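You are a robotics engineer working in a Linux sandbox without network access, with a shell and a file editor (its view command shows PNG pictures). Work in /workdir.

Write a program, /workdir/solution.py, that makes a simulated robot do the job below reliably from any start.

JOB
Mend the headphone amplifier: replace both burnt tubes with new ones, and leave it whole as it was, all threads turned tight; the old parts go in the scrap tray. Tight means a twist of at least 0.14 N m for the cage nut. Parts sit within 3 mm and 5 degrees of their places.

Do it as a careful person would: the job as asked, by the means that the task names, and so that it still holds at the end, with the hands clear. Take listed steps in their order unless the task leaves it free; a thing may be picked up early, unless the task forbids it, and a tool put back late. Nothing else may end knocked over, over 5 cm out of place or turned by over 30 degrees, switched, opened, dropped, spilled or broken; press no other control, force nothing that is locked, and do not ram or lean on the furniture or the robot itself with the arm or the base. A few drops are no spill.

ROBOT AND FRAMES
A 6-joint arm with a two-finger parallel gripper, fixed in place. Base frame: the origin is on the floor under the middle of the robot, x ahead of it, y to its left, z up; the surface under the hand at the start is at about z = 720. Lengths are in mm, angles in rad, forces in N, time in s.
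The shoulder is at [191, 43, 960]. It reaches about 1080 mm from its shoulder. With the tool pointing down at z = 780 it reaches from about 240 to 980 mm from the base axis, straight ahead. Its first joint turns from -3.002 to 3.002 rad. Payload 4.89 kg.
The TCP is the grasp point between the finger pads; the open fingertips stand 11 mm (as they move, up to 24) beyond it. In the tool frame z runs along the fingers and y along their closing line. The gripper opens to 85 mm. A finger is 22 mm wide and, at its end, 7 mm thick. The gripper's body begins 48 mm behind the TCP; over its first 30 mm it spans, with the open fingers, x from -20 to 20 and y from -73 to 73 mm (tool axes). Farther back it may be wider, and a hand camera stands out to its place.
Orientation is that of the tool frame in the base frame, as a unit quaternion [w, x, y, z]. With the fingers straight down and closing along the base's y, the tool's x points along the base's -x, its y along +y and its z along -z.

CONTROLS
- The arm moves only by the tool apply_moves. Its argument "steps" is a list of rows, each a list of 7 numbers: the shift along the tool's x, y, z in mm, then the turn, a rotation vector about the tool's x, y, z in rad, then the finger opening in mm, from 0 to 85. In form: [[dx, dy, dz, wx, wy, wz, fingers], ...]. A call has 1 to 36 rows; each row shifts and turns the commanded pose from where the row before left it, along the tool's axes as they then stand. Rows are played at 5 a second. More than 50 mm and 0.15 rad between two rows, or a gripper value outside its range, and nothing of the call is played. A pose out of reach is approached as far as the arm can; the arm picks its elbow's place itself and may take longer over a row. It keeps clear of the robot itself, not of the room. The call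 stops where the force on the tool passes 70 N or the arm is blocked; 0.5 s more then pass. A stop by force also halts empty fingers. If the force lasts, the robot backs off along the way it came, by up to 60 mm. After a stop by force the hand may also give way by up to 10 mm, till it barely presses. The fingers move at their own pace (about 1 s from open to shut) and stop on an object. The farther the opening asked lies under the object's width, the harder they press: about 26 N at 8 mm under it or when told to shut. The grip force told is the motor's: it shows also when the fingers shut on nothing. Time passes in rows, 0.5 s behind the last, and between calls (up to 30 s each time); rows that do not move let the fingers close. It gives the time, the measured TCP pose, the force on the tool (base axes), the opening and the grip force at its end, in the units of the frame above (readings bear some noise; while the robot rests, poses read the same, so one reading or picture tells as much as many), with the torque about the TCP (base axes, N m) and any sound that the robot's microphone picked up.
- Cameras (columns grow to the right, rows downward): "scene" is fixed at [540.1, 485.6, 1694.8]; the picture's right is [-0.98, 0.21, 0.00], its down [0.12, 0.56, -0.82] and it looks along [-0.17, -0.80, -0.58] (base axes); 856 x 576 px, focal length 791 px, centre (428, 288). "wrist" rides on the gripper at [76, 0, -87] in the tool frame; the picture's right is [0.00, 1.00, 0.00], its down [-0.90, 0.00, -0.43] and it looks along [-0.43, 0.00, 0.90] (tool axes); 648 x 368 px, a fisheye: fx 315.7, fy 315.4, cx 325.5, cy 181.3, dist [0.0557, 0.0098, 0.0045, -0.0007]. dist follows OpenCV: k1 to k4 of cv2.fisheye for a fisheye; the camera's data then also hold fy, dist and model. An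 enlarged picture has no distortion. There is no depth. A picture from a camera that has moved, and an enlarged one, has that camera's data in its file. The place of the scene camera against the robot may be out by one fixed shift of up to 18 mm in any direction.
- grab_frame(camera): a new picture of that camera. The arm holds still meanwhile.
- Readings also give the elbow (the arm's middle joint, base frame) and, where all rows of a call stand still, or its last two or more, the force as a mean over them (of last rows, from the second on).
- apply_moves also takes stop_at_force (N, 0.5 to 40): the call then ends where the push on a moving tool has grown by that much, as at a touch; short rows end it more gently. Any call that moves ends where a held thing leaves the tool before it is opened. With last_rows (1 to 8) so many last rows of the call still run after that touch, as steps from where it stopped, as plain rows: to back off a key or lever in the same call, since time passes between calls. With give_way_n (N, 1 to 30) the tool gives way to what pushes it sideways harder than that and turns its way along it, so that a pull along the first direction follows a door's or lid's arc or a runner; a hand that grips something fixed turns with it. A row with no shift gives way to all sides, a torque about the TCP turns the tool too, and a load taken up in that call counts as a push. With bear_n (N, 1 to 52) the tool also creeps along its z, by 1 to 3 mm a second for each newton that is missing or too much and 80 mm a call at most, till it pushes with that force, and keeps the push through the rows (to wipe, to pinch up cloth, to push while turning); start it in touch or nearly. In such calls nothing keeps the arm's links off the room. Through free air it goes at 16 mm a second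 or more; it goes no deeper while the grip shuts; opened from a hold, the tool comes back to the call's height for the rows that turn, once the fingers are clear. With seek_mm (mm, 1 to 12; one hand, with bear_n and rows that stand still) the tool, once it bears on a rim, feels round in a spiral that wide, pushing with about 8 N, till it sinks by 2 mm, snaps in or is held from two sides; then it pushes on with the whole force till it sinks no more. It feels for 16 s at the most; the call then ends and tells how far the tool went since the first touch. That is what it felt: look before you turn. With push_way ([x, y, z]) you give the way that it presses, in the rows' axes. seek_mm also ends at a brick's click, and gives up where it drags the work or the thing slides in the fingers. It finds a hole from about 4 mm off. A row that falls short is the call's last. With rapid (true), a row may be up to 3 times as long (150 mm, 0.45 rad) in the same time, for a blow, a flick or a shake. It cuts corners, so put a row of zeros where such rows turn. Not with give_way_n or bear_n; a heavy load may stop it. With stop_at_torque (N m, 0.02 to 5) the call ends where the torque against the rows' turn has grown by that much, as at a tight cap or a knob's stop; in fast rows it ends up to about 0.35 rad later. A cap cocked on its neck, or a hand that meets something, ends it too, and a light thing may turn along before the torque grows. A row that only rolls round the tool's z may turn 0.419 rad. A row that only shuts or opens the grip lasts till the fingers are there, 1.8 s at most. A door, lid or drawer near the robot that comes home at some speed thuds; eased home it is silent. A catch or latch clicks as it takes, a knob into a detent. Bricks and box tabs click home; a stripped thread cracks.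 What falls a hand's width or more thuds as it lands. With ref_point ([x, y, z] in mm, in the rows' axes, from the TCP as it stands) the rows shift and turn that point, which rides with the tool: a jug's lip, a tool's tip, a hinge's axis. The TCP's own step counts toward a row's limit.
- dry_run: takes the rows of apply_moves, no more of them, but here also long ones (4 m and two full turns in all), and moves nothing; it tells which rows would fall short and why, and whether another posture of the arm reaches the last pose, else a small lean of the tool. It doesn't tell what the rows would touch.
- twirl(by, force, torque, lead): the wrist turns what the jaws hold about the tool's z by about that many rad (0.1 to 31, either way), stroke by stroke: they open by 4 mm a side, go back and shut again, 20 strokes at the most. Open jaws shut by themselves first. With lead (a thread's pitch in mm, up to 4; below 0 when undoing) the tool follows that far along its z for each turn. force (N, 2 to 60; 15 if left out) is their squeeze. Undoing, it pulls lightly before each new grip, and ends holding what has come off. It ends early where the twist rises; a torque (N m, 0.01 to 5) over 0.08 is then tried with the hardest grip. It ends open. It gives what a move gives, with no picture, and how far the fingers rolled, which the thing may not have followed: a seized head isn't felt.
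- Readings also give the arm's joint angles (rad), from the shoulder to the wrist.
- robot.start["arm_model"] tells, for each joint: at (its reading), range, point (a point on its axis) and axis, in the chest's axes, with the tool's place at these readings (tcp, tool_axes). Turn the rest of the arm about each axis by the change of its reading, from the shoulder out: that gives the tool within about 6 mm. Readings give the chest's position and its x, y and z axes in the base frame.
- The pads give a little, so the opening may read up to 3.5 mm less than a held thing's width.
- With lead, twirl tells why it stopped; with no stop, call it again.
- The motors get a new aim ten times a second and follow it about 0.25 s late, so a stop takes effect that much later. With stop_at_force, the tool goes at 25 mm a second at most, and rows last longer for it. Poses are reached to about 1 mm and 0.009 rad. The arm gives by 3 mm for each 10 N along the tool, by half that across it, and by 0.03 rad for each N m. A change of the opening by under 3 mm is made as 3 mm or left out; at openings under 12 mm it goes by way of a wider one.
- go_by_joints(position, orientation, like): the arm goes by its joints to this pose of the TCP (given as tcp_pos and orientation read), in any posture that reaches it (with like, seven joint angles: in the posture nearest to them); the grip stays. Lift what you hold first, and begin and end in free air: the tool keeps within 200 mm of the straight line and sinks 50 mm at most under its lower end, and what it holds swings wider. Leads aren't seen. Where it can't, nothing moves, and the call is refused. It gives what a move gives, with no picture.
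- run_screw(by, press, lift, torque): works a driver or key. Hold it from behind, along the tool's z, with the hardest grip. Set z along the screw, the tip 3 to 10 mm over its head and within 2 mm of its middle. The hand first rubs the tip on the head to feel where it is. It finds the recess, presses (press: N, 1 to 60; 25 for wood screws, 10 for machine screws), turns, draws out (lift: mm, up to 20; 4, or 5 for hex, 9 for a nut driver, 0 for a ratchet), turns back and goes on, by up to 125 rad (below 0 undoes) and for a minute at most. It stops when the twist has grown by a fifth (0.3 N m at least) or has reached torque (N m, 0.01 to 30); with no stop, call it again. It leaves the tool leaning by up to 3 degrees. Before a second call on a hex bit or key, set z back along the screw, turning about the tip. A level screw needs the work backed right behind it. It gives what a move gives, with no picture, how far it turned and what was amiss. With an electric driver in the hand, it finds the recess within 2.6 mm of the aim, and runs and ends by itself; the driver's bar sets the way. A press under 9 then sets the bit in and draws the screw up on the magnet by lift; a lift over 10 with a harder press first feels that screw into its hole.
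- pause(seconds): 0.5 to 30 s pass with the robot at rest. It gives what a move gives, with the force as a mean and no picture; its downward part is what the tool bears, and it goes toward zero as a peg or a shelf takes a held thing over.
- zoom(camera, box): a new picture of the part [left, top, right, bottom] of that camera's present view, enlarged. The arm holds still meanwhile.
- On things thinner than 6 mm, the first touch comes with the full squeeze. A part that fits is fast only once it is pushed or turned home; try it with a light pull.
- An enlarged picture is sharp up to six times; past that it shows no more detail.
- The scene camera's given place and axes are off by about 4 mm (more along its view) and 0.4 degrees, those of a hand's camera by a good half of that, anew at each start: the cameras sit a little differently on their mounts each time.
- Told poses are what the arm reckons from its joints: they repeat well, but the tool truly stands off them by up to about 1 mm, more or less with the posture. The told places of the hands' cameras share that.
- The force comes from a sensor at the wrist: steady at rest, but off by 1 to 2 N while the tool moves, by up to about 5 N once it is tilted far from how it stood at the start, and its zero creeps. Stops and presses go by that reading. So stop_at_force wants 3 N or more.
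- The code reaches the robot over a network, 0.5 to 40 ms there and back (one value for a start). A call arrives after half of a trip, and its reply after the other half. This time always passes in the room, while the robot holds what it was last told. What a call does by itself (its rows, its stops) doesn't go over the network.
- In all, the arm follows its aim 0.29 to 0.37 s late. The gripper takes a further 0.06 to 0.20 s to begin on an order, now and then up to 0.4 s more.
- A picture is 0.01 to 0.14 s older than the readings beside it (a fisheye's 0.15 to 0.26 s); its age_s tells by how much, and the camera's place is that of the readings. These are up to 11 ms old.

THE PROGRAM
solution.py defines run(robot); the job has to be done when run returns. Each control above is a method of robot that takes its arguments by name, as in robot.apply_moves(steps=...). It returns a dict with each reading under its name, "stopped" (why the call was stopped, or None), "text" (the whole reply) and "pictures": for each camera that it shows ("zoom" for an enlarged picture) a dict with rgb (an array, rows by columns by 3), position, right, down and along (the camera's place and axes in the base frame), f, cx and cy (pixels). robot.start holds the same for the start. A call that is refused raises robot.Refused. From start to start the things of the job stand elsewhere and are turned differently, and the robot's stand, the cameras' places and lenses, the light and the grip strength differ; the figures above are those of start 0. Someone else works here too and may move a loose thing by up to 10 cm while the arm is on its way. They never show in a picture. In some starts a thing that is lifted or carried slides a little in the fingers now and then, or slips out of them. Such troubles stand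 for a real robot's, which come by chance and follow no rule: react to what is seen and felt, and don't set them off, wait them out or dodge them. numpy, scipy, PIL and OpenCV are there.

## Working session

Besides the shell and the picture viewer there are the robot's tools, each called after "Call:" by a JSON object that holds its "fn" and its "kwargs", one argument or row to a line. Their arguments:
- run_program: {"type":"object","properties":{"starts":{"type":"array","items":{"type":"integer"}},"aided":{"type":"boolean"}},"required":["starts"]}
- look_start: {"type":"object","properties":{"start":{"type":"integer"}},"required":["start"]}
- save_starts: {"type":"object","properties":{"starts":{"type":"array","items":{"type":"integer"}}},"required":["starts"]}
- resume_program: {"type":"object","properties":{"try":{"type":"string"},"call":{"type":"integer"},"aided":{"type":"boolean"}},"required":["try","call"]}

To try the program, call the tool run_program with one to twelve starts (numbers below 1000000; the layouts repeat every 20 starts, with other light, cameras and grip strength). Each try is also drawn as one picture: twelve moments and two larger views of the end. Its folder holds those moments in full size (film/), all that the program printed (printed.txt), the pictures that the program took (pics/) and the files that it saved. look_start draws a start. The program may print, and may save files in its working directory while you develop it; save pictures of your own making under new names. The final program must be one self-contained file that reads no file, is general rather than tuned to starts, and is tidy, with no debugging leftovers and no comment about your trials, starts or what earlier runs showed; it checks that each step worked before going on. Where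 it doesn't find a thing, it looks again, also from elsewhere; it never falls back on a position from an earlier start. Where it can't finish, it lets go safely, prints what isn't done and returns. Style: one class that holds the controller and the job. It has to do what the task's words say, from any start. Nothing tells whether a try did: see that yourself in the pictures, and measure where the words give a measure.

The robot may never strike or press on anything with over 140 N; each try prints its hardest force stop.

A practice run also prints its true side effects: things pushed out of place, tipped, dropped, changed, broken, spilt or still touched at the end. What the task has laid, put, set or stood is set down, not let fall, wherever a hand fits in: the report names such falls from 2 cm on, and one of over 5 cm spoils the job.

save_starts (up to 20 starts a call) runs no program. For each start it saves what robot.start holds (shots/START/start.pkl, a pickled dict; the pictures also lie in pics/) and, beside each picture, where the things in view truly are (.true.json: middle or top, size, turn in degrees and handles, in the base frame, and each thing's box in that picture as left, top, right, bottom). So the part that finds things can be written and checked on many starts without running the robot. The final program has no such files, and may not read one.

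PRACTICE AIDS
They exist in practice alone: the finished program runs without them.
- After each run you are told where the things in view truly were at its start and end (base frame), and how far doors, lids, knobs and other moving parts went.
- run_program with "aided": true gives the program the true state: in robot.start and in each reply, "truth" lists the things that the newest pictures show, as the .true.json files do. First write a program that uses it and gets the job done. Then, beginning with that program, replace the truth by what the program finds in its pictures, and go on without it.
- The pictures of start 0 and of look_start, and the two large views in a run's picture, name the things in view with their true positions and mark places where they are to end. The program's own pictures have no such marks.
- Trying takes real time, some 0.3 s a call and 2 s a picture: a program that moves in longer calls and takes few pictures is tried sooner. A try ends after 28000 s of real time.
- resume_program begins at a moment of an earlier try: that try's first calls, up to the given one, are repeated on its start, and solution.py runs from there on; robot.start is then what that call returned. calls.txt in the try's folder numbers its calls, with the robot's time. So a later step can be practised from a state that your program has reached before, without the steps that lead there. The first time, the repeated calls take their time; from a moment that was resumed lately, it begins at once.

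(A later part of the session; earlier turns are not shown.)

```bash
cd /workdir && sed -n 420,860p dev/main.py
```

```text
def unhidden(view, bodies):
    """A mask of the picture outside the outlines of the bodies."""
    clear = np.pad(np.ones(view.size[::-1] - 6, np.uint8), 3)
    for solids, place, grow in bodies:
        for solid in solids:
            grown = np.add(solid[:6], [0, 0, grow + 1, grow + 1, -grow, grow])
            corners = project(view, apply(place, points_in([(*grown, solid[6])], 15)))
            cv2.fillConvexPoly(clear, cv2.convexHull(np.clip(corners, -5000, 5000).astype(np.int32)), 0)
    return clear


def colour_match(view, form, place):
    """How well the shape's spots that are in sight have their colours."""
    points = apply(place, np.reshape([spot[:3] for spot in form.spots], (-1, 3)))
    pixels = project(view, points)
    seen = in_picture(view, pixels) & ~hidden(view.camera[:3, 3], points, [(form.solids, place, -2.0)] + view.bodies)
    if seen.sum() < 4:
        return 1.0
    tones = sample(view.tone, pixels[None])[0]
    return float(np.mean([likeness(tones[i], form.spots[i][3]) for i in np.flatnonzero(seen)]))


def colour_search(views, spots, centre, radius, yaws, taken, region=np.ones(CELLS, bool)):
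    """The level pose near a point, off the taken places and in a region of the map, where the colours fit best."""
    size = max(np.hypot(x, y) for x, y, _, _ in spots)
    step = float(np.clip(size / 12, 2, 4))
    inner, pad = int(radius / step), int(size / step) + 2
    axis = np.arange(-inner - pad, inner + pad + 1) * step
    xs, ys = np.meshgrid(centre[0] + axis, centre[1] + axis, indexing="ij")
    layers = {}
    for z, colour in {spot[2:] for spot in spots}:
        total, count = 0.004, 0.01
        for view in views:
            pixels = project(view, np.dstack([xs, ys, np.full(xs.shape, centre[2] + z)]))
            seen = sample(unhidden(view, view.bodies), pixels) > 0
            total, count = total + seen * likeness(sample(view.tone, pixels), colour), count + seen
        layers[z, colour] = cv2.GaussianBlur((total / count).astype(np.float32), (0, 0), 0.8)
    xs, ys = xs[pad:-pad, pad:-pad], ys[pad:-pad, pad:-pad]
    allowed = (np.hypot(xs - centre[0], ys - centre[1]) <= radius) & on_map(region, np.dstack([xs, ys]))
    for place in taken:
        allowed &= np.hypot(xs - place[0, 3], ys - place[1, 3]) > 14
    found = []
    for yaw in yaws:
        cells = np.rint(apply(level(yaw=yaw), [spot[:3] for spot in spots])[:, :2] / step).astype(int) + pad
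        score = allowed * sum(layers[spot[2:]][i:i + len(xs), j:j + len(xs)] for spot, (i, j) in zip(spots, cells))
        best = np.unravel_index(score.argmax(), score.shape)
        found.append((score[best], xs[best], ys[best], centre[2], yaw))
    return level(*max(found)[1:])


def visible_edges(view, form, place):
    """The shape's edge samples that a view shows, with their pixels, normals and pixels per mm."""
    eye = view.camera[:3, 3]
    edges = outline(form, apply(inverse(place), eye))
    points = apply(place, edges[:, :3])
    pixels = project(view, points)
    along = project(view, points + 0.1 * edges[:, 3:] @ place[:3, :3].T) - pixels
    scale = view.focal[0] / np.linalg.norm(points - eye, axis=1)
    keep = in_picture(view, pixels) & (np.linalg.norm(along, axis=1) > 0.025 * scale)
    keep &= ~hidden(eye, points, [(form.solids, place, -0.35)] + view.bodies)
    return edges[keep], pixels[keep], unit(along[keep])[:, ::-1] * [1, -1], scale[keep]


def edge_offsets(view, pixels, normals, reach):
    """For each sample the distance in pixels to the likeliest edge within reach along its normal, and its weight."""
    span = int(np.ceil(reach.max())) + 1
    steps = np.arange(-span, span + 1.0)
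    probes = pixels[:, None] + steps[:, None] * normals[:, None]
    gx, gy = sample(view.gx, probes), sample(view.gy, probes)
    nx, ny = normals[:, None, :1], normals[:, None, 1:]
    across = np.sqrt(((gx * nx + gy * ny) ** 2).mean(-1))
    along = np.sqrt(((gx * ny - gy * nx) ** 2).mean(-1))
    left, middle, right = across[:, :-2], across[:, 1:-1], across[:, 2:]
    strength = np.maximum(middle - 1.5 * along[:, 1:-1], 0) * ((middle >= left) & (middle > right))
    away = steps[1:-1] / reach[:, None]
    best = (np.sqrt(strength) * np.maximum(1.2 - away ** 2, 0)).argmax(1)
    pick = np.arange(len(best)), best
    curve = np.minimum(left[pick] - 2 * middle[pick] + right[pick], -1e-9)
    offset = steps[1:-1][best] + np.clip(0.5 * (left[pick] - right[pick]) / curve, -0.5, 0.5)
    return offset, np.clip(strength[pick] / 0.012 - 0.4, 0, 1) * (np.abs(offset) < 1.2 * reach)


def after_moves(place, points, moves):
    """Where points of a thing at a pose lie after each of the moves: shifts, then turns, in its frame."""
    turned = points @ Rotation.from_rotvec(moves[:, 3:]).as_matrix().transpose(0, 2, 1)
    return apply(place, turned + moves[:, None, :3])


def edge_judge(view, form, place, blur):
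    """A function that tells of moves of a shape how well each lines it up with the view's edges."""
    edges, _, _, scale = visible_edges(view, form, place)
    if len(edges) < 10:
        return lambda moves: -np.linalg.norm(moves, axis=1) / 1000
    edges = edges[::1 + len(edges) // (250 if blur < 2 else 80)]
    gx, gy = view.gx, view.gy
    power = (gx * gx + gy * gy).mean(-1) + 0.015 ** 2
    field = cv2.GaussianBlur(np.dstack([(gy * gy - gx * gx).mean(-1) / power, -2 * (gx * gy).mean(-1) / power]),
                             (0, 0), max(0.8, blur * np.median(scale)))

    def judge(moves):
        pixels, ahead = (project(view, after_moves(place, edges[:, :3] + step * edges[:, 3:], moves)) for step in (0, 1))
        along, grain = unit(ahead - pixels).T, sample(field, pixels).T
        return (grain[0] * (along[0] ** 2 - along[1] ** 2) + grain[1] * 2 * along[0] * along[1]).mean(0)
    return judge


def colour_judge(view, form, place):
    """A function that tells of moves of a shape how well each fits its colours, with other colours round it."""
    points, colours = np.array([spot[:3] for spot in form.spots], float), np.array([spot[3] for spot in form.spots])
    clear = unhidden(view, view.bodies)
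    fields = {colour: cv2.GaussianBlur((likeness(view.tone, colour) - 0.3) * clear, (0, 0), 3)
              for colour in set(colours) - {"green"}}

    def judge(moves):
        pixels = project(view, after_moves(place, points, moves))
        return (sum(sample(field, pixels[:, colours == colour]).mean(1) for colour, field in fields.items())
                - sample(fields[colours[0]], pixels[:, colours == "green"]).mean(1))
    return judge


def scan_edges(view, form, place, spans, step):
    """Of all moves within the spans, the one that lines the shape up best."""
    lever = np.linalg.norm(form.edges[:, :3], axis=1).max()
    counts = np.ceil(np.multiply(spans, [1, 1, 1, lever, lever, lever]) / step).astype(int)
    moves = np.array(list(itertools.product(*(np.linspace(-s, s, 2 * n + 1) for s, n in zip(spans, counts)))))
    judge = edge_judge(view, form, place, step / 2)
    best = moves[np.concatenate([judge(chunk) for chunk in np.array_split(moves, 1 + len(moves) // 300)]).argmax()]
    return place @ pose(best[:3], best[3:])


def evolve(judges, place, spans):
    """The pose within the spans round a given one that the judges like best, bred from many random moves."""
    def cost(moves):
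        return -sum(judge(moves.T) for judge in judges)

    moves = np.random.default_rng(0).uniform(-1, 1, (8000, 6)) * spans
    first = moves[np.concatenate([cost(chunk.T) for chunk in np.split(moves, 40)]).argsort()[:150]]
    best = differential_evolution(cost, np.outer(spans, SIDES), strategy="rand1bin", maxiter=120, tol=0.002, init=first,
                                  recombination=0.9, seed=0, polish=False, updating="deferred", vectorized=True).x
    return place @ pose(best[:3], best[3:])


def fit_edges(views, form, place, slack, start=None):
    """Refine a pose on edges, held to it by a prior of the given widths; also gives the share of edges found."""
    widths, nudges = np.maximum(slack, 1e-6), np.repeat([0.05, 0.0005], 3)
    first = np.eye(4) if start is None else inverse(place) @ start
    state = np.r_[first[:3, 3], turn_of(first)]

    def moved(values):
        return place @ pose(values[:3], values[3:])

    for reach in (1.6, 1.2, 0.8, 0.6, 0.45, 0.45):
        terms = []
        for view in views:
            edges, pixels, normals, scale = visible_edges(view, form, moved(state))
            if len(edges) >= 10:
                limit = np.maximum(reach * scale, 1.2 + reach)
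                shifts = project(view, after_moves(place, edges[:, :3], state + np.diag(nudges))) - pixels
                terms.append((*edge_offsets(view, pixels, normals, limit), limit, (shifts * normals).sum(-1).T / nudges))
        if not terms:
            return place, 0.0
        (offset, weight, limit, slope), change = map(np.concatenate, zip(*terms)), np.zeros(6)
        for _ in range(5):
            miss = np.abs(offset - slope @ change) / limit
            trust = weight * np.maximum(1 - miss ** 2, 0) ** 2 / (1 + (3 * miss) ** 2) / (0.7 * limit) ** 2
            change = np.linalg.solve((slope.T * trust) @ slope + np.diag(widths ** -2.0),
                                     (slope.T * trust) @ offset - state / widths ** 2)
        state += change
    return moved(state), float(np.mean(weight * (miss < 0.65)))


def measure(view, form, place, spans, step, slack=None):
    """A shape's pose near the given one, and the share of its edges that bear it out."""
    start = scan_edges(view, form, place, spans, step)
    return fit_edges([view], form, place, spans if slack is None else slack, start)


def tumbled(views, attitude, near, radius, bodies):
    """The share of edges found and the pose of a shape that fell near a pose and lies among bodies in an attitude."""
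    form, roll, heights, tilts = attitude
    middle, rolled = np.mean([spot[2] for spot in form.spots]), pose(turn=(roll, 0, 0))
    form, axes = shifted(form, 0, 0, -middle), np.abs(rolled[:3, :3].T)
    place = level(*near[:2, 3], TABLE + np.mean(heights), np.arctan2(near[1, 0], near[0, 0]))
    place = place @ level(y=-middle * np.sin(roll)) @ rolled
    for shifts, turning, blur in (([radius, radius, np.ptp(heights) / 2], [*tilts, 1.6], 5),
                                  ([30, 30, 30], [0.4, 0.15, 0.2], 2.5), ([15, 10, 10], [0.2, 0.08, 0.06], 1),
                                  ([4, 4, 4], [0.1, 0.04, 0.02], 0.6)):
        judges = [colour_judge(view, form, place) for view in views]
        judges += [edge_judge(among(view, bodies if blur < 2 else []), form, place, blur) for view in views]
        place = evolve(judges, place, np.r_[axes @ shifts, axes @ turning])
    place, share = fit_edges([among(view, bodies) for view in views], form, place, [3, 3, 3, 0.1, 0.03, 0.03])
    return share, place @ level(z=-middle)


def resting(views, form, near):
    """The share of edges found and the pose of a small round shape that stands or lies on the table near a pose."""
    middle, found = height_of(form) / 2, []
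    form = shifted(form, 0, 0, -middle)
    standing = [(level(z=middle) @ pose(turn=(roll, 0, 0)), [7, 7, 0, 0, 0, 0]) for roll in (0, np.pi)]
    lying = [(level(z=form.solids[0][2], yaw=yaw) @ pose(turn=(np.pi / 2, 0, 0)), [7, 0, 7, 0, 0.2, 0])
             for yaw in turns(16)]
    for rest, spans in standing + lying:
        places, shares = zip(*(measure(view, form, near @ rest, spans, 1.2) for view in views))
        counts = np.array([len(visible_edges(view, form, place)[0]) for view, place in zip(views, places)])
        place = places[np.argmax(shares * counts)]
        place = fit_edges(views, form, place, spans)[0] @ level(z=-middle)
        found.append(((np.array(shares) - 0.4) @ counts, shares @ counts / max(counts.sum(), 100), place))
    return max(found, key=lambda one: one[0])[1:]


def solve_mount(sightings, place):
    """The change of the camera's mount with which several views agree on a pose: change, pose and misfit in mm."""
    widths = np.array([6, 6, 0.3, 0.002, 0.002, 0.05, 3, 3, 3, 0.005, 0.005, 0.005])

    def misfit(state):
        moved, mount = place @ pose(state[:3], state[3:6]), pose(state[6:9], state[9:])
        return np.concatenate([((project(view, apply(moved, edges[:, :3]), view.camera @ mount) - pixels)
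                                * normals).sum(1) / scale for view, (edges, pixels, normals, scale) in sightings])

    best = least_squares(lambda state: np.r_[misfit(state), state / widths], np.zeros(12), x_scale=widths).x
    return pose(best[6:9], best[9:]), place @ pose(best[:3], best[3:6]), np.sqrt(np.mean(misfit(best) ** 2))


# ---------------------------------------------------------------- things

def thing(name, form, holder=None, local=None, **facts):
    """A thing at a pose in its holder's frame, or in the base frame if it stands by itself."""
    return SimpleNamespace(name=name, form=form, holder=holder, local=local, lost=False, **facts)


def where(item):
    return item.local if item.holder is None else where(item.holder) @ item.local


def height_of(form):
    return max(solid[5] for solid in form.solids)


def small_holds(width):
    """Grips on a nut or cap that stands, lies or is upside down; those cost least that let it be stood upright."""
    rests = [(level(yaw=yaw), (0, 0.3, 0.55, 0.8), (0, 0, 0, 0)) for yaw in turns(12)]
    rests += [(pose((0, 0, 15), (np.pi, 0, 0)) @ level(yaw=yaw), (0, 0.4, 0.8), (2, 2, 1)) for yaw in turns(12)]
    rests += [(pose((0, -width / 2, 11.5), (-np.pi / 2, 0, 0)) @ level(yaw=np.pi / 2), (-0.8, -0.4, 0, 0.4), (0, 1, 1, 1))]
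    return [(rest @ pose((-4 * np.sin(lean), 0, 1 + 11 * abs(np.sin(lean))), (0, lean, 0)), width, 1200 * regrips)
            for rest, leans, counts in rests for lean, regrips in zip(leans, counts)]


# How each kind of part is handled. grip: the TCP over its foot; width and opening: of the jaws; turns: ways round
# to grip it; lift: the straight pull that frees it; touch: its height over the seat at first contact; push: N.
KINDS = {
    "cage nut": dict(form=NUT, grip=26, width=21, opening=32, turns=8, lift=20, touch=6, push=0, mate=STUD_TIP),
    "cage": dict(form=CAGE, grip=136, width=14, opening=36, turns=2, lift=130, touch=0, push=0, mate=None),
    "cap": dict(form=CAP, grip=26, width=16, opening=30, turns=24, lift=28, touch=1, push=16, mate=PIN_TIP),
    "retainer": dict(form=RETAINER, grip=21, width=34, opening=48, turns=2, lift=32, touch=0, push=0, mate=None),
    "tube": dict(form=TUBE, grip=63, width=29, opening=44, turns=24, lift=30, touch=2, push=24, mate=SOCKET_RIM),
}
# Attitudes of a fallen part: its shape, its roll, the heights of its middle, and how far it may roll and pitch besides.
KINDS["cage"]["attitudes"] = [(CAGE, 0, (80, 190), (0.8, 0.6))] + [
    (CAGE_TOPPLED, s * np.pi / 2, (30, 70), (0.35, 0.15)) for s in SIDES]
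KINDS["retainer"]["attitudes"] = [(RETAINER_TOPPLED, s * np.pi / 2, (0, 170), (0.9, 0.7)) for s in (0, -1, 1)]
# Grips for a part that lies askew: the pose of the fingertips, how wide the part is between them, and a cost.
KINDS["cage"]["holds"] = [(level(z=111.5), 14, 0)] + [
    (level(z=125, yaw=np.pi / 2) @ pose(turn=(0, s * lean, 0)) @ level(z=-6), 48, 200 + 800 * lean ** 2)
    for lean in (0.4, 0.75, 1.05, 1.3) for s in SIDES]
KINDS["retainer"]["holds"] = [
    (middle @ pose(turn=(roll, lean, 0)) @ level(z=-0.4 * width * abs(roll)), width, cost + 150 * abs(lean) + 2500 * abs(roll))
    for x in (-70, -52, -26, 0, 26, 52, 70) for lean in (-0.5, -0.25, 0, 0.25, 0.5) for roll in (-0.3, -0.15, 0, 0.15, 0.3)
    for middle, width, cost in [(level(x, 0, 1.5), 34, 0)]
    + [(pose((x, s * 7, 4), (-s * np.pi / 2, 0, 0)), 8, 240) for s in SIDES]]
KINDS["cage nut"]["holds"], KINDS["cap"]["holds"] = small_holds(21), small_holds(16)
SEEK = [(0, 0), (0, 0)] + [tuple(p) for radius, n in ((1.1, 6), (2.2, 8)) for p in ring(radius, 0, count=n)[:, :2]]


class Mender:
    """The arm's controller, what it knows of the bench, and the job. A step that fails raises RuntimeError."""

    def __init__(self, robot):
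        self.robot = robot
        self.hand, self.held, self.aim, self.snags = thing("hand", None), None, None, []
        self.read(robot.start)
        self.opening = self.grasp = min(self.gap, 85.0)
        self.green, self.mount = None, np.eye(4)
        self.lens = make_view(robot.start["pictures"]["wrist"], np.eye(4), 100.0)
        self.lens.camera = inverse(self.tool) @ self.lens.camera
        self.free, self.inland = np.zeros(CELLS, bool), np.zeros(CELLS)
        self.off_clutter = self.off_tall = np.full(CELLS, 999.0)

        self.amplifier = thing("amplifier", joined(AMPLIFIER), turns=1)
        self.stand, self.tray = thing("tube stand", STAND, turns=2), thing("scrap tray", TRAY, turns=2)
        self.nuts = [self.part("cage nut", s * STUD, 157) for s in SIDES]
        self.cage, self.retainer = self.part("cage", 0, 47), self.part("retainer", 0, 124)
        self.caps = [self.part("cap", s * PIN, 133) for s in SIDES]
        self.burnt = [self.part("tube", s * SOCKET, 47, "burnt tube") for s in SIDES]
        self.new = [self.part("tube", s * SOCKET, 47, "new tube") for s in SIDES]
        for tube, side in zip(self.new, SIDES):
            tube.holder, tube.local = self.stand, level(0, side * 33, 10)
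        self.things = [self.amplifier, self.stand, self.tray, self.cage, self.retainer,
                       *self.nuts, *self.caps, *self.burnt, *self.new]

    def part(self, kind, x, z, name=None):
        return thing(name or kind, holder=self.amplifier, local=level(x, 0, z), seat=level(x, 0, z), **KINDS[kind])

    # ------------------------------------------------------------ moving

    @property
    def tool(self):
        return self.hand.local

    def read(self, reply):
        """Take in the readings. The aim, the pose last commanded, is drawn towards the measured pose."""
        w, x, y, z = reply["orientation"]
        self.hand.local = pose(reply["tcp_pos"], Rotation.from_quat([x, y, z, w]).as_rotvec())
        self.gap, self.roll, self.twist = reply["finger_gap"], reply["joint angles"][-1], reply["torque"][2]
        off = np.eye(4) if self.aim is None or reply["stopped"] else inverse(self.tool) @ self.aim
        self.aim = self.tool @ pose(np.clip(off[:3, 3] / 2, -0.7, 0.7), np.clip(turn_of(off) / 2, -0.002, 0.002))

    def play(self, rows, **limits):
        """Play rows and make sure that what was held still is."""
        reply = self.robot.apply_moves(steps=np.array(rows, float).tolist(), **limits)
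        for row in rows:
            self.aim = self.aim @ pose(row[:3], row[3:6])
        self.read(reply)
        if self.held and self.gap < self.grasp - 4.5:
            part, self.held = self.held, None
            part.holder, part.local, part.lost = None, where(part), True
            raise RuntimeError(f"the {part.name} slipped out of the fingers")
        return reply

    def row(self, down=0.0, roll=0.0):
        return [0, 0, down, 0, 0, roll, self.opening]

    def rolling(self, angle, lead=0.0, step=0.415):
        count = max(1, int(np.ceil(abs(angle) / step)))
        return [self.row(lead * angle / count / (2 * np.pi), angle / count)] * count

    def jaws(self, opening):
        self.opening = opening
        self.play([self.row()])

    def follow(self, poses, **limits):
        """Move through the poses; gives the reply of the last call."""
        for first in range(0, len(poses), 36):
            chunk = poses[first:first + 36]
            steps = [inverse(a) @ b for a, b in zip([self.aim] + chunk, chunk)]
            reply = self.play([[*step[:3, 3], *turn_of(step), self.opening] for step in steps], **limits)
            if any(key.startswith("out of reach") for key in reply):
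                self.aim = self.tool
                raise RuntimeError("a pose was out of reach")
            if reply["stopped"]:
                break
        return reply

    def go(self, *corners):
        """Move through free air by way of the corners and come to rest."""
        step = 40 if self.held else 47
        legs = [swing(a, b, step) for a, b in zip((self.aim, *corners), corners)]
        reply = self.follow(sum(legs, []) + [corners[-1]] * 2)
        if reply["stopped"]:
            raise RuntimeError("the arm was stopped on its way")

    def creep(self, target, force, step=5.0):
        """Move straight to a pose's place until the force has grown by so much; gives the reply if it did."""
        way = target[:3, 3] - self.aim[:3, 3]
        count = max(1, int(np.ceil(np.linalg.norm(way) / step - 0.01)))
        reply = self.follow([pose(way * (i + 1) / count) @ self.aim for i in range(count)], stop_at_force=force)
        return reply if reply["stopped"] else None

    def feel(self, rise, force, step=2.0):
        """Creep straight up or down."""
        return self.creep(raised(self.aim, rise), force, step)

    def settle(self, target):
        """Go to a pose. The first joint's coarse steps leave a sideways miss, which a tilt of the wrist takes out."""
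        self.go(target)
        side = level(yaw=posture(target).bearing)[:3, 1]
        for _ in range(2):
            miss = np.clip((target[:3, 3] - self.tool[:3, 3]) @ side, -2, 2)
            if abs(miss) < 0.3:
                return
            wrist = self.aim[:3, 3] - WRIST * self.aim[:3, 2]
            self.follow([pose(wrist, np.cross(side, UP) * miss / WRIST) @ pose(-wrist) @ self.aim])

    def bulk(self):
        """The corners of the hand and its load, in the tool frame."""
        load = [apply(self.held.local, points_in(self.held.form.solids, 100))] if self.held else []
        return np.vstack([points_in(gripper(0) + WRIST_AND_CAMERA, 100), *load])

    def above(self, tool, least=CLUTTER + 25):
        """The pose lifted, where need be, until the hand and its load clear everything on the bench."""
        top = max([least] + [where(item)[2, 3] + height_of(item.form) for item in self.known(self.held)])
        return within_reach(raised(tool, max(0, top + 18 - apply(tool, self.bulk())[:, 2].min())))

    def cross(self, target, stoop=False):
        """Rise and go over to a place above the target, the higher if the way leads over unknown things."""
        bulk = self.bulk()
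        way = np.array([apply(step, bulk) for step in swing(self.aim, target, 20) + [target]])
        least = TALL if on_map(self.off_clutter, way).min() < CELL else CLUTTER + 25
        self.go(self.above(self.aim, least), self.above(target, least), *[self.above(target)] * stoop)

    def strain(self, tool, opening, part):
        """The cost of a tool pose: nearness to other things, to the end of the reach and of the wrist's roll."""
        arm = posture(tool)
        points = np.vstack([apply(tool, points_in(gripper(opening) + WRIST_AND_CAMERA)),
                            *(joint + ring(45, -45, count=6)[:, :3] for joint in arm.joints)])
        gaps = [points[:, 2].min() - TABLE + 10]
        for item in self.known(part):
            if apart(where(item), tool) < 330 + WRIST * np.linalg.norm(arm.lean):
                local = apply(inverse(where(item)), points)
                gaps += [clearance(local, solid) for solid in item.form.solids]
        gaps += [np.maximum(on_map(chart, points), points[:, 2] - top).min() / 2 + 4
                 for chart, top in ((self.off_clutter, CLUTTER), (self.off_tall - 25, TALL))]
        spare, lean = min(arm.spare, posture(raised(tool, 60)).spare), np.linalg.norm(arm.lean)
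        return (3 * (np.maximum(16 - np.array(gaps), 0) ** 2).sum() + 3 * max(20 - spare, 0) ** 2
                + 1e5 * (abs(arm.roll) > ROLL - 0.4 * lean or abs(arm.bearing) > SWEEP or arm.spare < 0)
                + 12 * abs(arm.roll - self.roll) + 300 * lean)

    # ------------------------------------------------------------ seeing

    def known(self, *apart_from):
        """The things whose place is known."""
        def placed(item):
            return item.local is not None and (not item.lost if item.holder is None else placed(item.holder))
        return [item for item in self.things if placed(item) and not any(item is other for other in apart_from)]

    def family(self, item):
        return [item] + [other for other in self.things if other.holder is item]

    def assembly(self, item):
        """A thing's shape with all that sits on it."""
        return joined([item.form] + [shifted(part.form, *part.local[:3, 3]) for part in self.family(item)[1:]])

    def look(self, at=None, size=216):
        """A picture from the hand camera, enlarged round a point if one is given."""
        if at is None:
            picture = self.robot.grab_frame(camera="wrist")["pictures"]["wrist"]
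        else:
            middle = np.clip(project(self.lens, at, self.tool @ self.lens.camera), size / 2, self.lens.size - size / 2)
            box_ = np.r_[middle - size / 2, middle + size / 2].tolist()
            picture = self.robot.zoom(camera="wrist", box=box_)["pictures"]["zoom"]
        self.green = table_green(picture) if self.green is None else self.green
```

```bash
cd /workdir && sed -n 860,1180p dev/main.py
```

```text
        self.green = table_green(picture) if self.green is None else self.green
        view = make_view(picture, self.mount, 120.0 if self.green is None else self.green)
        view.tool, view.hand = self.tool, [(gripper(self.gap), self.tool, 0.8)]
        return view

    def hiding(self, view, *apart_from):
        """The view, told what hides things in it: the hand and all known things but these."""
        view.bodies = view.hand + [(item.form.solids, view.tool @ item.local if item is self.held else where(item), 0.8)
                                   for item in self.known(*apart_from)]
        return view

    def confirm(self, item, view, guess, span=7):
        """Fit a free-standing thing near a guess, and take that as its place if edges and colours bear it out."""
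        form = self.assembly(item)
        self.hiding(view, *self.family(item))
        place, share = measure(view, form, guess, [span, span, 0, 0, 0, span / 120 * (item.turns < 3)], 1.5)
        seen = share > 0.45 and colour_match(view, form, place) + max(share - 0.6, 0) > 0.6
        if seen and (item.local is None or shift_between(item.local, place) > 2):
            item.local = place
        return seen

    def search(self, item, views, centre, radius):
        """Search the views for a free-standing thing on the table."""
        if item.turns > 2:
            yaws = [0.0]
        elif item.local is None:
            yaws = turns(120)
        else:
            yaws = yaw_of(item.local) + np.linspace(-1.5, 1.5, 61)
        for view in views:
            view.bodies = view.hand + ([(self.held.form.solids, view.tool @ self.held.local, 2)] if self.held else [])
        taken = [where(other) for other in self.known(*self.family(item), self.held)]
        guess = colour_search(views, self.assembly(item).spots, (*centre, TABLE), radius, yaws, taken)
        nearest = sorted(views, key=lambda view: np.linalg.norm(project(view, guess[:3, 3]) - view.size * [0.5, 0.4]))
        return any(self.confirm(item, view, guess, 12) for view in nearest[:2])

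    def find(self, item):
        """See where a free-standing thing is now, from here or else from higher up; gives the last view."""
        view = self.look()
        if self.confirm(item, view, item.local):
            return view
        x, y = item.local[:2, 3] - BASE
        views = []
        for turn in (0, -0.25, 0.25):
            self.cross(outlook(np.arctan2(y, x) + turn, np.clip(np.hypot(x, y), 380, 720), 1130))
            views.append(self.look())
            if (self.confirm(item, views[-1], item.local)
                    or self.search(item, views, item.local[:2, 3], 130 + 50 * len(views))):
                return views[-1]
        raise RuntimeError(f"the {item.name} was not found")

    def chart(self, view):
        """Which cells of the table's map a view shows green, and which it shows covered by something unknown."""
        rows, columns = np.indices(CELLS)
        pixels = project(view, np.dstack([CORNER + CELL * np.dstack([columns, rows]), np.full(CELLS, TABLE)]))
        green = likeness(sample(view.tone, pixels), "green") > 0.3
        bodies = view.hand + [(item.form.solids, where(item), 9) for item in self.known()]
        other = ~green * sample(unhidden(view, bodies), pixels)
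        return green & in_picture(view, pixels), cv2.morphologyEx(other, cv2.MORPH_OPEN, np.ones((3, 3))) > 0

    def survey(self):
        """Find amplifier, stand and tray from high above, and map the free table top."""
        x, y = self.tool[:2, 3] - BASE
        bearing, views = np.arctan2(y, x), []
        self.go(within_reach(raised(self.aim, max(0, 1200 - self.aim[2, 3]))))
        for turn in (0, -0.7, 0.7, -1.4, 1.4):
            self.go(outlook(bearing + turn, 560, 1230))
            views.append(self.look())
            if self.search(self.amplifier, views[-1:], self.tool[:2, 3], 520):
                break
        else:
            raise RuntimeError("the amplifier was not found")
        x, y = self.amplifier.local[:2, 3] - BASE
        side = np.sign(self.tool[1, 3] - self.amplifier.local[1, 3]) or 1
        for turn in (0.45, 0, -0.45):
            self.go(outlook(np.arctan2(y, x) + side * turn, 640, 1230))
            views.append(self.look())
        for item in (self.amplifier, self.tray, self.stand):
            if not self.search(item, views, self.amplifier.local[:2, 3], 150 if item is self.amplifier else 650):
                raise RuntimeError(f"the {item.name} was not found")
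        self.map_table(views)

    def map_table(self, views):
        """Note which cells of the table top are free, and how far each is from the edge and from unknown things."""
        green, other = np.any([self.chart(view) for view in views], axis=0)
        _, labels, facts, _ = cv2.connectedComponentsWithStats(green.astype(np.uint8), connectivity=4)
        largest = np.argwhere(labels == 1 + facts[1:, cv2.CC_STAT_AREA].argmax())[:, ::-1].astype(np.int32)
        top = cv2.fillConvexPoly(np.zeros(CELLS, np.uint8), cv2.convexHull(largest), 1)
        clutter = cv2.morphologyEx(top * (other & ~green), cv2.MORPH_OPEN, np.ones((5, 5)))
        outlines = cv2.findContours(clutter, cv2.RETR_EXTERNAL, cv2.CHAIN_APPROX_SIMPLE)[0]
        large = [one for one in outlines if CELL * max(cv2.minAreaRect(one)[1]) > LARGE]
        tall = cv2.drawContours(np.zeros(CELLS, np.uint8), large, -1, 1, cv2.FILLED)
        self.free, self.inland = green & (top > 0), depth_in(top)
        self.off_clutter, self.off_tall = -depth_in(clutter), -depth_in(tall)

    def calibrate(self):
        """Learn how the camera truly sits on the hand from three views of the closed amplifier."""
        form, sightings = self.assembly(self.amplifier), []
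        for yaw in (np.pi / 2, np.pi, 0):
            self.cross(self.amplifier.local @ level(z=280, yaw=yaw) @ DOWN)
            view = self.hiding(self.look(apply(self.amplifier.local, (0, 10, 157)), 340), *self.family(self.amplifier))
            place, share = measure(view, form, self.amplifier.local, [10, 10, 4, 0, 0, 0.03], 1.6,
                                   [10, 10, 4, 0.01, 0.01, 0.03])
            if share < 0.5:
                self.find(self.amplifier)
                raise RuntimeError("the amplifier was not where it had been seen")
            sightings.append((view, visible_edges(view, form, place)))
        change, place, misfit = solve_mount(sightings, self.amplifier.local)
        if misfit > 0.6:
            raise RuntimeError("the views of the amplifier do not agree")
        self.mount = self.mount @ change
        self.amplifier.local = level(*place[:2, 3], TABLE, yaw_of(place))

    def check_hold(self, view):
        """See how the held part lies between the fingers: it may have slid or tilted."""
        part = self.held
        view.bodies = view.hand
        middle = height_of(part.form) * 0.8
        form, place = shifted(part.form, 0, 0, -middle), where(part) @ level(z=middle)
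        across = 4.9 if part.turns > 2 else 2.1
        start = scan_edges(view, form, raised(place, -2.8), [across, across, 7, 0, 0, 0], 0.7)
        place, share = fit_edges([view], form, place, [3, 3, 5, 0.01, 0.02, 0.01 * (part.turns < 3)], start)
        if share > 0.5:
            part.local = inverse(self.tool) @ place @ level(z=-middle)
        return share > 0.5

    def look_at(self, part, place):
        """An enlarged picture of a part at a pose and of what lies round it."""
        return self.look(apply(place, 0.6 * height_of(part.form) * UP), 216 if part.turns > 2 else 350)

    def inspect(self, part):
        """From just above, see that a part is where it is thought to be, and note its exact place."""
        view = self.hiding(self.look_at(part, where(part)), part)
        place, share = measure(view, part.form, where(part), [4, 4, 0, 0, 0, 0.03 * (part.turns < 3)], 0.8)
        if share < 0.45:
            raise RuntimeError(f"the {part.name} is not where it should be")
        part.local = part.local @ inverse(where(part)) @ place

    def circle(self, place, z, size=None):
        """Pictures of a place from four sides and from a height, enlarged if a size is given."""
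        over, views = level(*place[:2, 3], z), []
        for roll in np.array([2.3, 0.8, -0.8, -2.3]) * (np.sign(self.roll) or 1):
            self.cross(over @ level(yaw=posture(over @ DOWN).bearing - roll) @ level(-60) @ DOWN)
            views.append(self.hiding(self.look(place[:3, 3], size) if size else self.look()))
        return views

    def locate(self, part):
        """Look at where a large part was lost, and see how it lies."""
        views = self.circle(level(*part.local[:2, 3], TABLE + 60), 1060, 340)
        for view in views:
            view.bodies = view.hand + [(TRAY.solids, self.tray.local, 2)]
        bodies, share, place = [(item.form.solids, where(item), -1) for item in self.known()], 0.0, None
        for radius, attitude in itertools.product((90, 220), part.attitudes):
            if share < 0.7:
                share, place = max((share, place), tumbled(views, attitude, part.local, radius, bodies),
                                   key=lambda found: found[0])
        if share < 0.5:
            raise RuntimeError(f"the {part.name} was not found after it fell")
        return place @ pose((0, 0, 8), (np.pi, 0, 0)) if part is self.retainer and place[2, 2] < 0 else place

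    def locate_small(self, part):
        """Look round where a nut or cap was lost, then closely at what has its colour, and see how it lies."""
        views, taken = self.circle(part.local, 1060), [where(item) for item in self.known()]
        region = (self.inland > 5) & (self.off_clutter > -12) & (self.off_tall > 6)
        for _ in range(5):
            taken.append(colour_search(views, SMALL_PART, (*part.local[:2, 3], TABLE), 350, [0.0], taken, region))
            share, place = resting(self.circle(taken[-1], 940, 120), part.form, taken[-1])
            if share > 0.39:
                return place
        raise RuntimeError(f"the {part.name} was not found on the table")

    # ------------------------------------------------------------ handling

    def approach(self, item, plan):
        """Go over the tool pose that a plan gives, and see from there that the thing it rests on has not moved."""
        for _ in range(4):
            before = item.local
            self.cross(plan(), stoop=True)
            self.find(item)
            if shift_between(before, item.local) < 10:
                return
        raise RuntimeError(f"the {item.name} keeps moving")

    def best_grip(self, part):
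        """The least awkward grip, as a tool pose in the part's frame. A leaning hand reaches farther with a tube."""
        place = where(part)
        height = max(part.grip, TABLE + 1.5 + finger_reach(part.width) - place[2, 3])
        goal = self.tray if any(part is tube for tube in self.burnt) else self.amplifier
        spare = posture(raised(goal.local, 110) @ DOWN).spare
        options = []
        for lean in (0, -0.13, 0.13, -0.26, 0.26, -0.4, 0.4) if part.form is TUBE else (0,):
            for yaw in turns(part.turns):
                grip = level(z=height, yaw=yaw) @ pose(turn=(0, lean, 0)) @ DOWN
                short = max(40 - spare + WRIST * lean, 0)
                stuck = part.turns < 3 and abs(posture(self.amplifier.local @ grip).roll) > ROLL
                options.append((self.strain(place @ grip, part.opening, part) + short ** 2 + 1e4 * stuck, grip))
        return min(options, key=lambda option: option[0])[1]

    def hemmed_in(self, part):
        return self.strain(part.local @ self.best_grip(part), part.opening, part) > 700

    def reach_for(self, part):
        """Find a part and bring the open jaws round it."""
        self.opening, before = part.opening, where(part)
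        self.approach(part.holder or part, lambda: where(part) @ self.best_grip(part))
        if part.holder is None and apart(before, part.local) > 10 and self.hemmed_in(part):
            raise RuntimeError(f"the {part.name} has been moved close to something")
        grip = self.best_grip(part)
        hover = height_of(part.form) + 55 - grip[2, 3]
        self.go(self.above(where(part) @ grip), within_reach(raised(where(part) @ grip, hover)))
        self.inspect(part)
        target = where(part) @ grip
        self.settle(raised(target, height_of(part.form) + finger_reach(part.opening) + 8 - grip[2, 3]))
        self.feel(target[2, 3] - self.aim[2, 3], 6, step=4)
        if self.tool[2, 3] - target[2, 3] > 3:
            raise RuntimeError(f"the fingers met something over the {part.name}")

    def shut_on(self, part):
        """Shut the jaws on a part, and on two flats if it is a nut."""
        self.jaws(0)
        if abs(self.gap - part.width) > 3:
            raise RuntimeError(f"the jaws did not shut on the {part.name}")
        askew, way = FACE / 2 - np.arccos(min(self.gap / CORNERS, 1)), -np.sign(self.roll) or 1
        for turn in (askew, FACE - 2 * askew):
            if part.form is NUT and self.gap > FLATS + 0.7 and turn > 0.05:
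                self.jaws(part.opening)
                self.play(self.rolling(way * turn) + [self.row()] * 2)
                self.jaws(0)

    def pick(self, part):
        """Take a part off the amplifier, out of the stand or up from the table."""
        self.reach_for(part)
        place, lift = where(part), 15 if part.holder is None else part.lift
        if part.form is NUT and part.holder is self.amplifier:
            self.unscrew(part)
            place[2, 3] = self.tool[2, 3] - part.grip
        else:
            self.shut_on(part)
        if part.turns > 2:
            place = level(*place[:3, 3], posture(self.tool).yaw)
        self.take_up(part, place, lift)

    def take_up(self, part, place, lift):
        """Lift the part that the jaws have shut on at a place."""
        part.holder, part.local = self.hand, inverse(self.tool) @ place
        self.held, self.grasp = part, self.gap
        if self.feel(lift, 30, step=4):
            raise RuntimeError(f"the {part.name} does not come free")

    def let_go(self, holder, place):
        """Leave the held part, which rests at a place on a holder or on the table, and draw the hand back."""
        part, self.held = self.held, None
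        part.holder, part.local = holder, place if holder is None else inverse(where(holder)) @ place
        self.withdraw(part)

    def withdraw(self, part):
        """Open the jaws and draw the hand back from a part."""
        self.jaws(self.gap + PLAY)
        back = where(part)[2, 3] + height_of(part.form) + 58 - self.aim[2, 3]
        self.go(within_reach(self.aim @ level(z=-back)))

    def best_place(self, options):
        """Of (cost, pose) options for the held part, the pose that suits the hand best."""
        part = self.held
        return min(options, key=lambda o: o[0] + self.strain(o[1] @ inverse(part.local), self.gap + PLAY, part))[1]

    def berths(self, part, rest, others):
        """For each way round, the best few places on the free table top for a part, with their costs."""
        blocked = (~self.free | (self.off_clutter < 30)).astype(np.uint8)
        for item, place in others:
            corners = (apply(place, points_in(item.form.solids, 100))[:, :2] - CORNER) / CELL
            hull = cv2.convexHull(np.rint(corners).astype(np.int32))
            margin = 60 if item is self.cage else 10 if item.turns > 2 and part.turns > 2 else 30
            cv2.fillConvexPoly(blocked, hull, 1)
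            cv2.polylines(blocked, [hull], True, 1, int(2 * margin / CELL))
        room = -depth_in(blocked)
        spots = CORNER + 2 * CELL * np.argwhere(room[::2, ::2] > 10)[:, ::-1]
        radius, large = np.linalg.norm(spots - BASE, axis=1), part.turns < 3
        bearing = np.arctan2(*(spots - BASE).T[::-1]) - WRIST_SIDE / np.maximum(radius, 300)
        wrists = spots - WRIST_BACK * np.c_[np.cos(bearing), np.sin(bearing)] + WRIST_SIDE * np.c_[
            np.sin(bearing), -np.cos(bearing)]
        cost = (np.linalg.norm(spots - self.amplifier.local[:2, 3], axis=1) / 4
                + sum(0.5 * np.maximum(100 - on_map(self.off_tall, points), 0) ** 2 for points in (spots, wrists))
                + 10 * np.maximum(np.maximum(400 - radius, radius - 790), 0)
                + 10 * np.maximum(radius * (np.abs(bearing) - SWEEP) + 110, 0)
                + 5 * np.maximum(60 + 70 * large - on_map(self.inland, spots), 0))
        points = apply(rest, points_in(part.form.solids, 25))
        foot, rest = np.unique(points * [1, 1, 0], axis=0), raised(rest, -points[:, 2].min())
        options = []
        for yaw in turns(24):
            least = on_map(room, spots[:, None] + apply(level(yaw=yaw), foot)[:, :2]).min(1)
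            total = (cost + 2 * large * np.maximum(80 - least, 0) + 0.5 * np.maximum(35 - least, 0) ** 2
                     + 20 * np.maximum(-least, 0) ** 2)
            for _ in range(3):
                best = spots[total.argmin()]
                options.append((total.min(), level(*best, TABLE, yaw) @ rest))
                total += 1e4 * (np.linalg.norm(spots - best, axis=1) < 90)
        return options

    def parking(self):
        """A place on the table for the held part that leaves room for the hand and for the larger parts to come."""
        part = self.held
        others = [(item, where(item)) for item in self.known(part)]
        for larger in itertools.takewhile(lambda item: item is not part, (self.cage, self.retainer)):
            if larger.holder is self.amplifier:
                others.append((larger, min(self.berths(larger, np.eye(4), others), key=lambda option: option[0])[1]))
        rest = self.rest_for(part)
        options = self.berths(part, rest, others)
        if part.turns > 2 and rest[2, 2] < 0.5:
            options = [(cost + self.best_hold(part, place)[0], place) for cost, place in options[::2]]
        return self.best_place(options)

    def rest_for(self, part):
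        """The attitude nearest to upright in which the hand can set the held part down."""
        tool = inverse(part.local)
        if part.turns > 2:
            rests = [pose(turn=unit(tool[:3, 1] * [1, 1, 0]) * quarters * np.pi / 2) for quarters in (0, 1, -1, 2)]
            return next((rest for rest in rests if (rest @ tool)[2, 2] < -np.cos(0.85)), rests[0])
        lean = posture(tool).lean
        return pose(turn=-unit(lean) * max(np.linalg.norm(lean) - (LEAN if part is self.cage else 0.8), 0))
```

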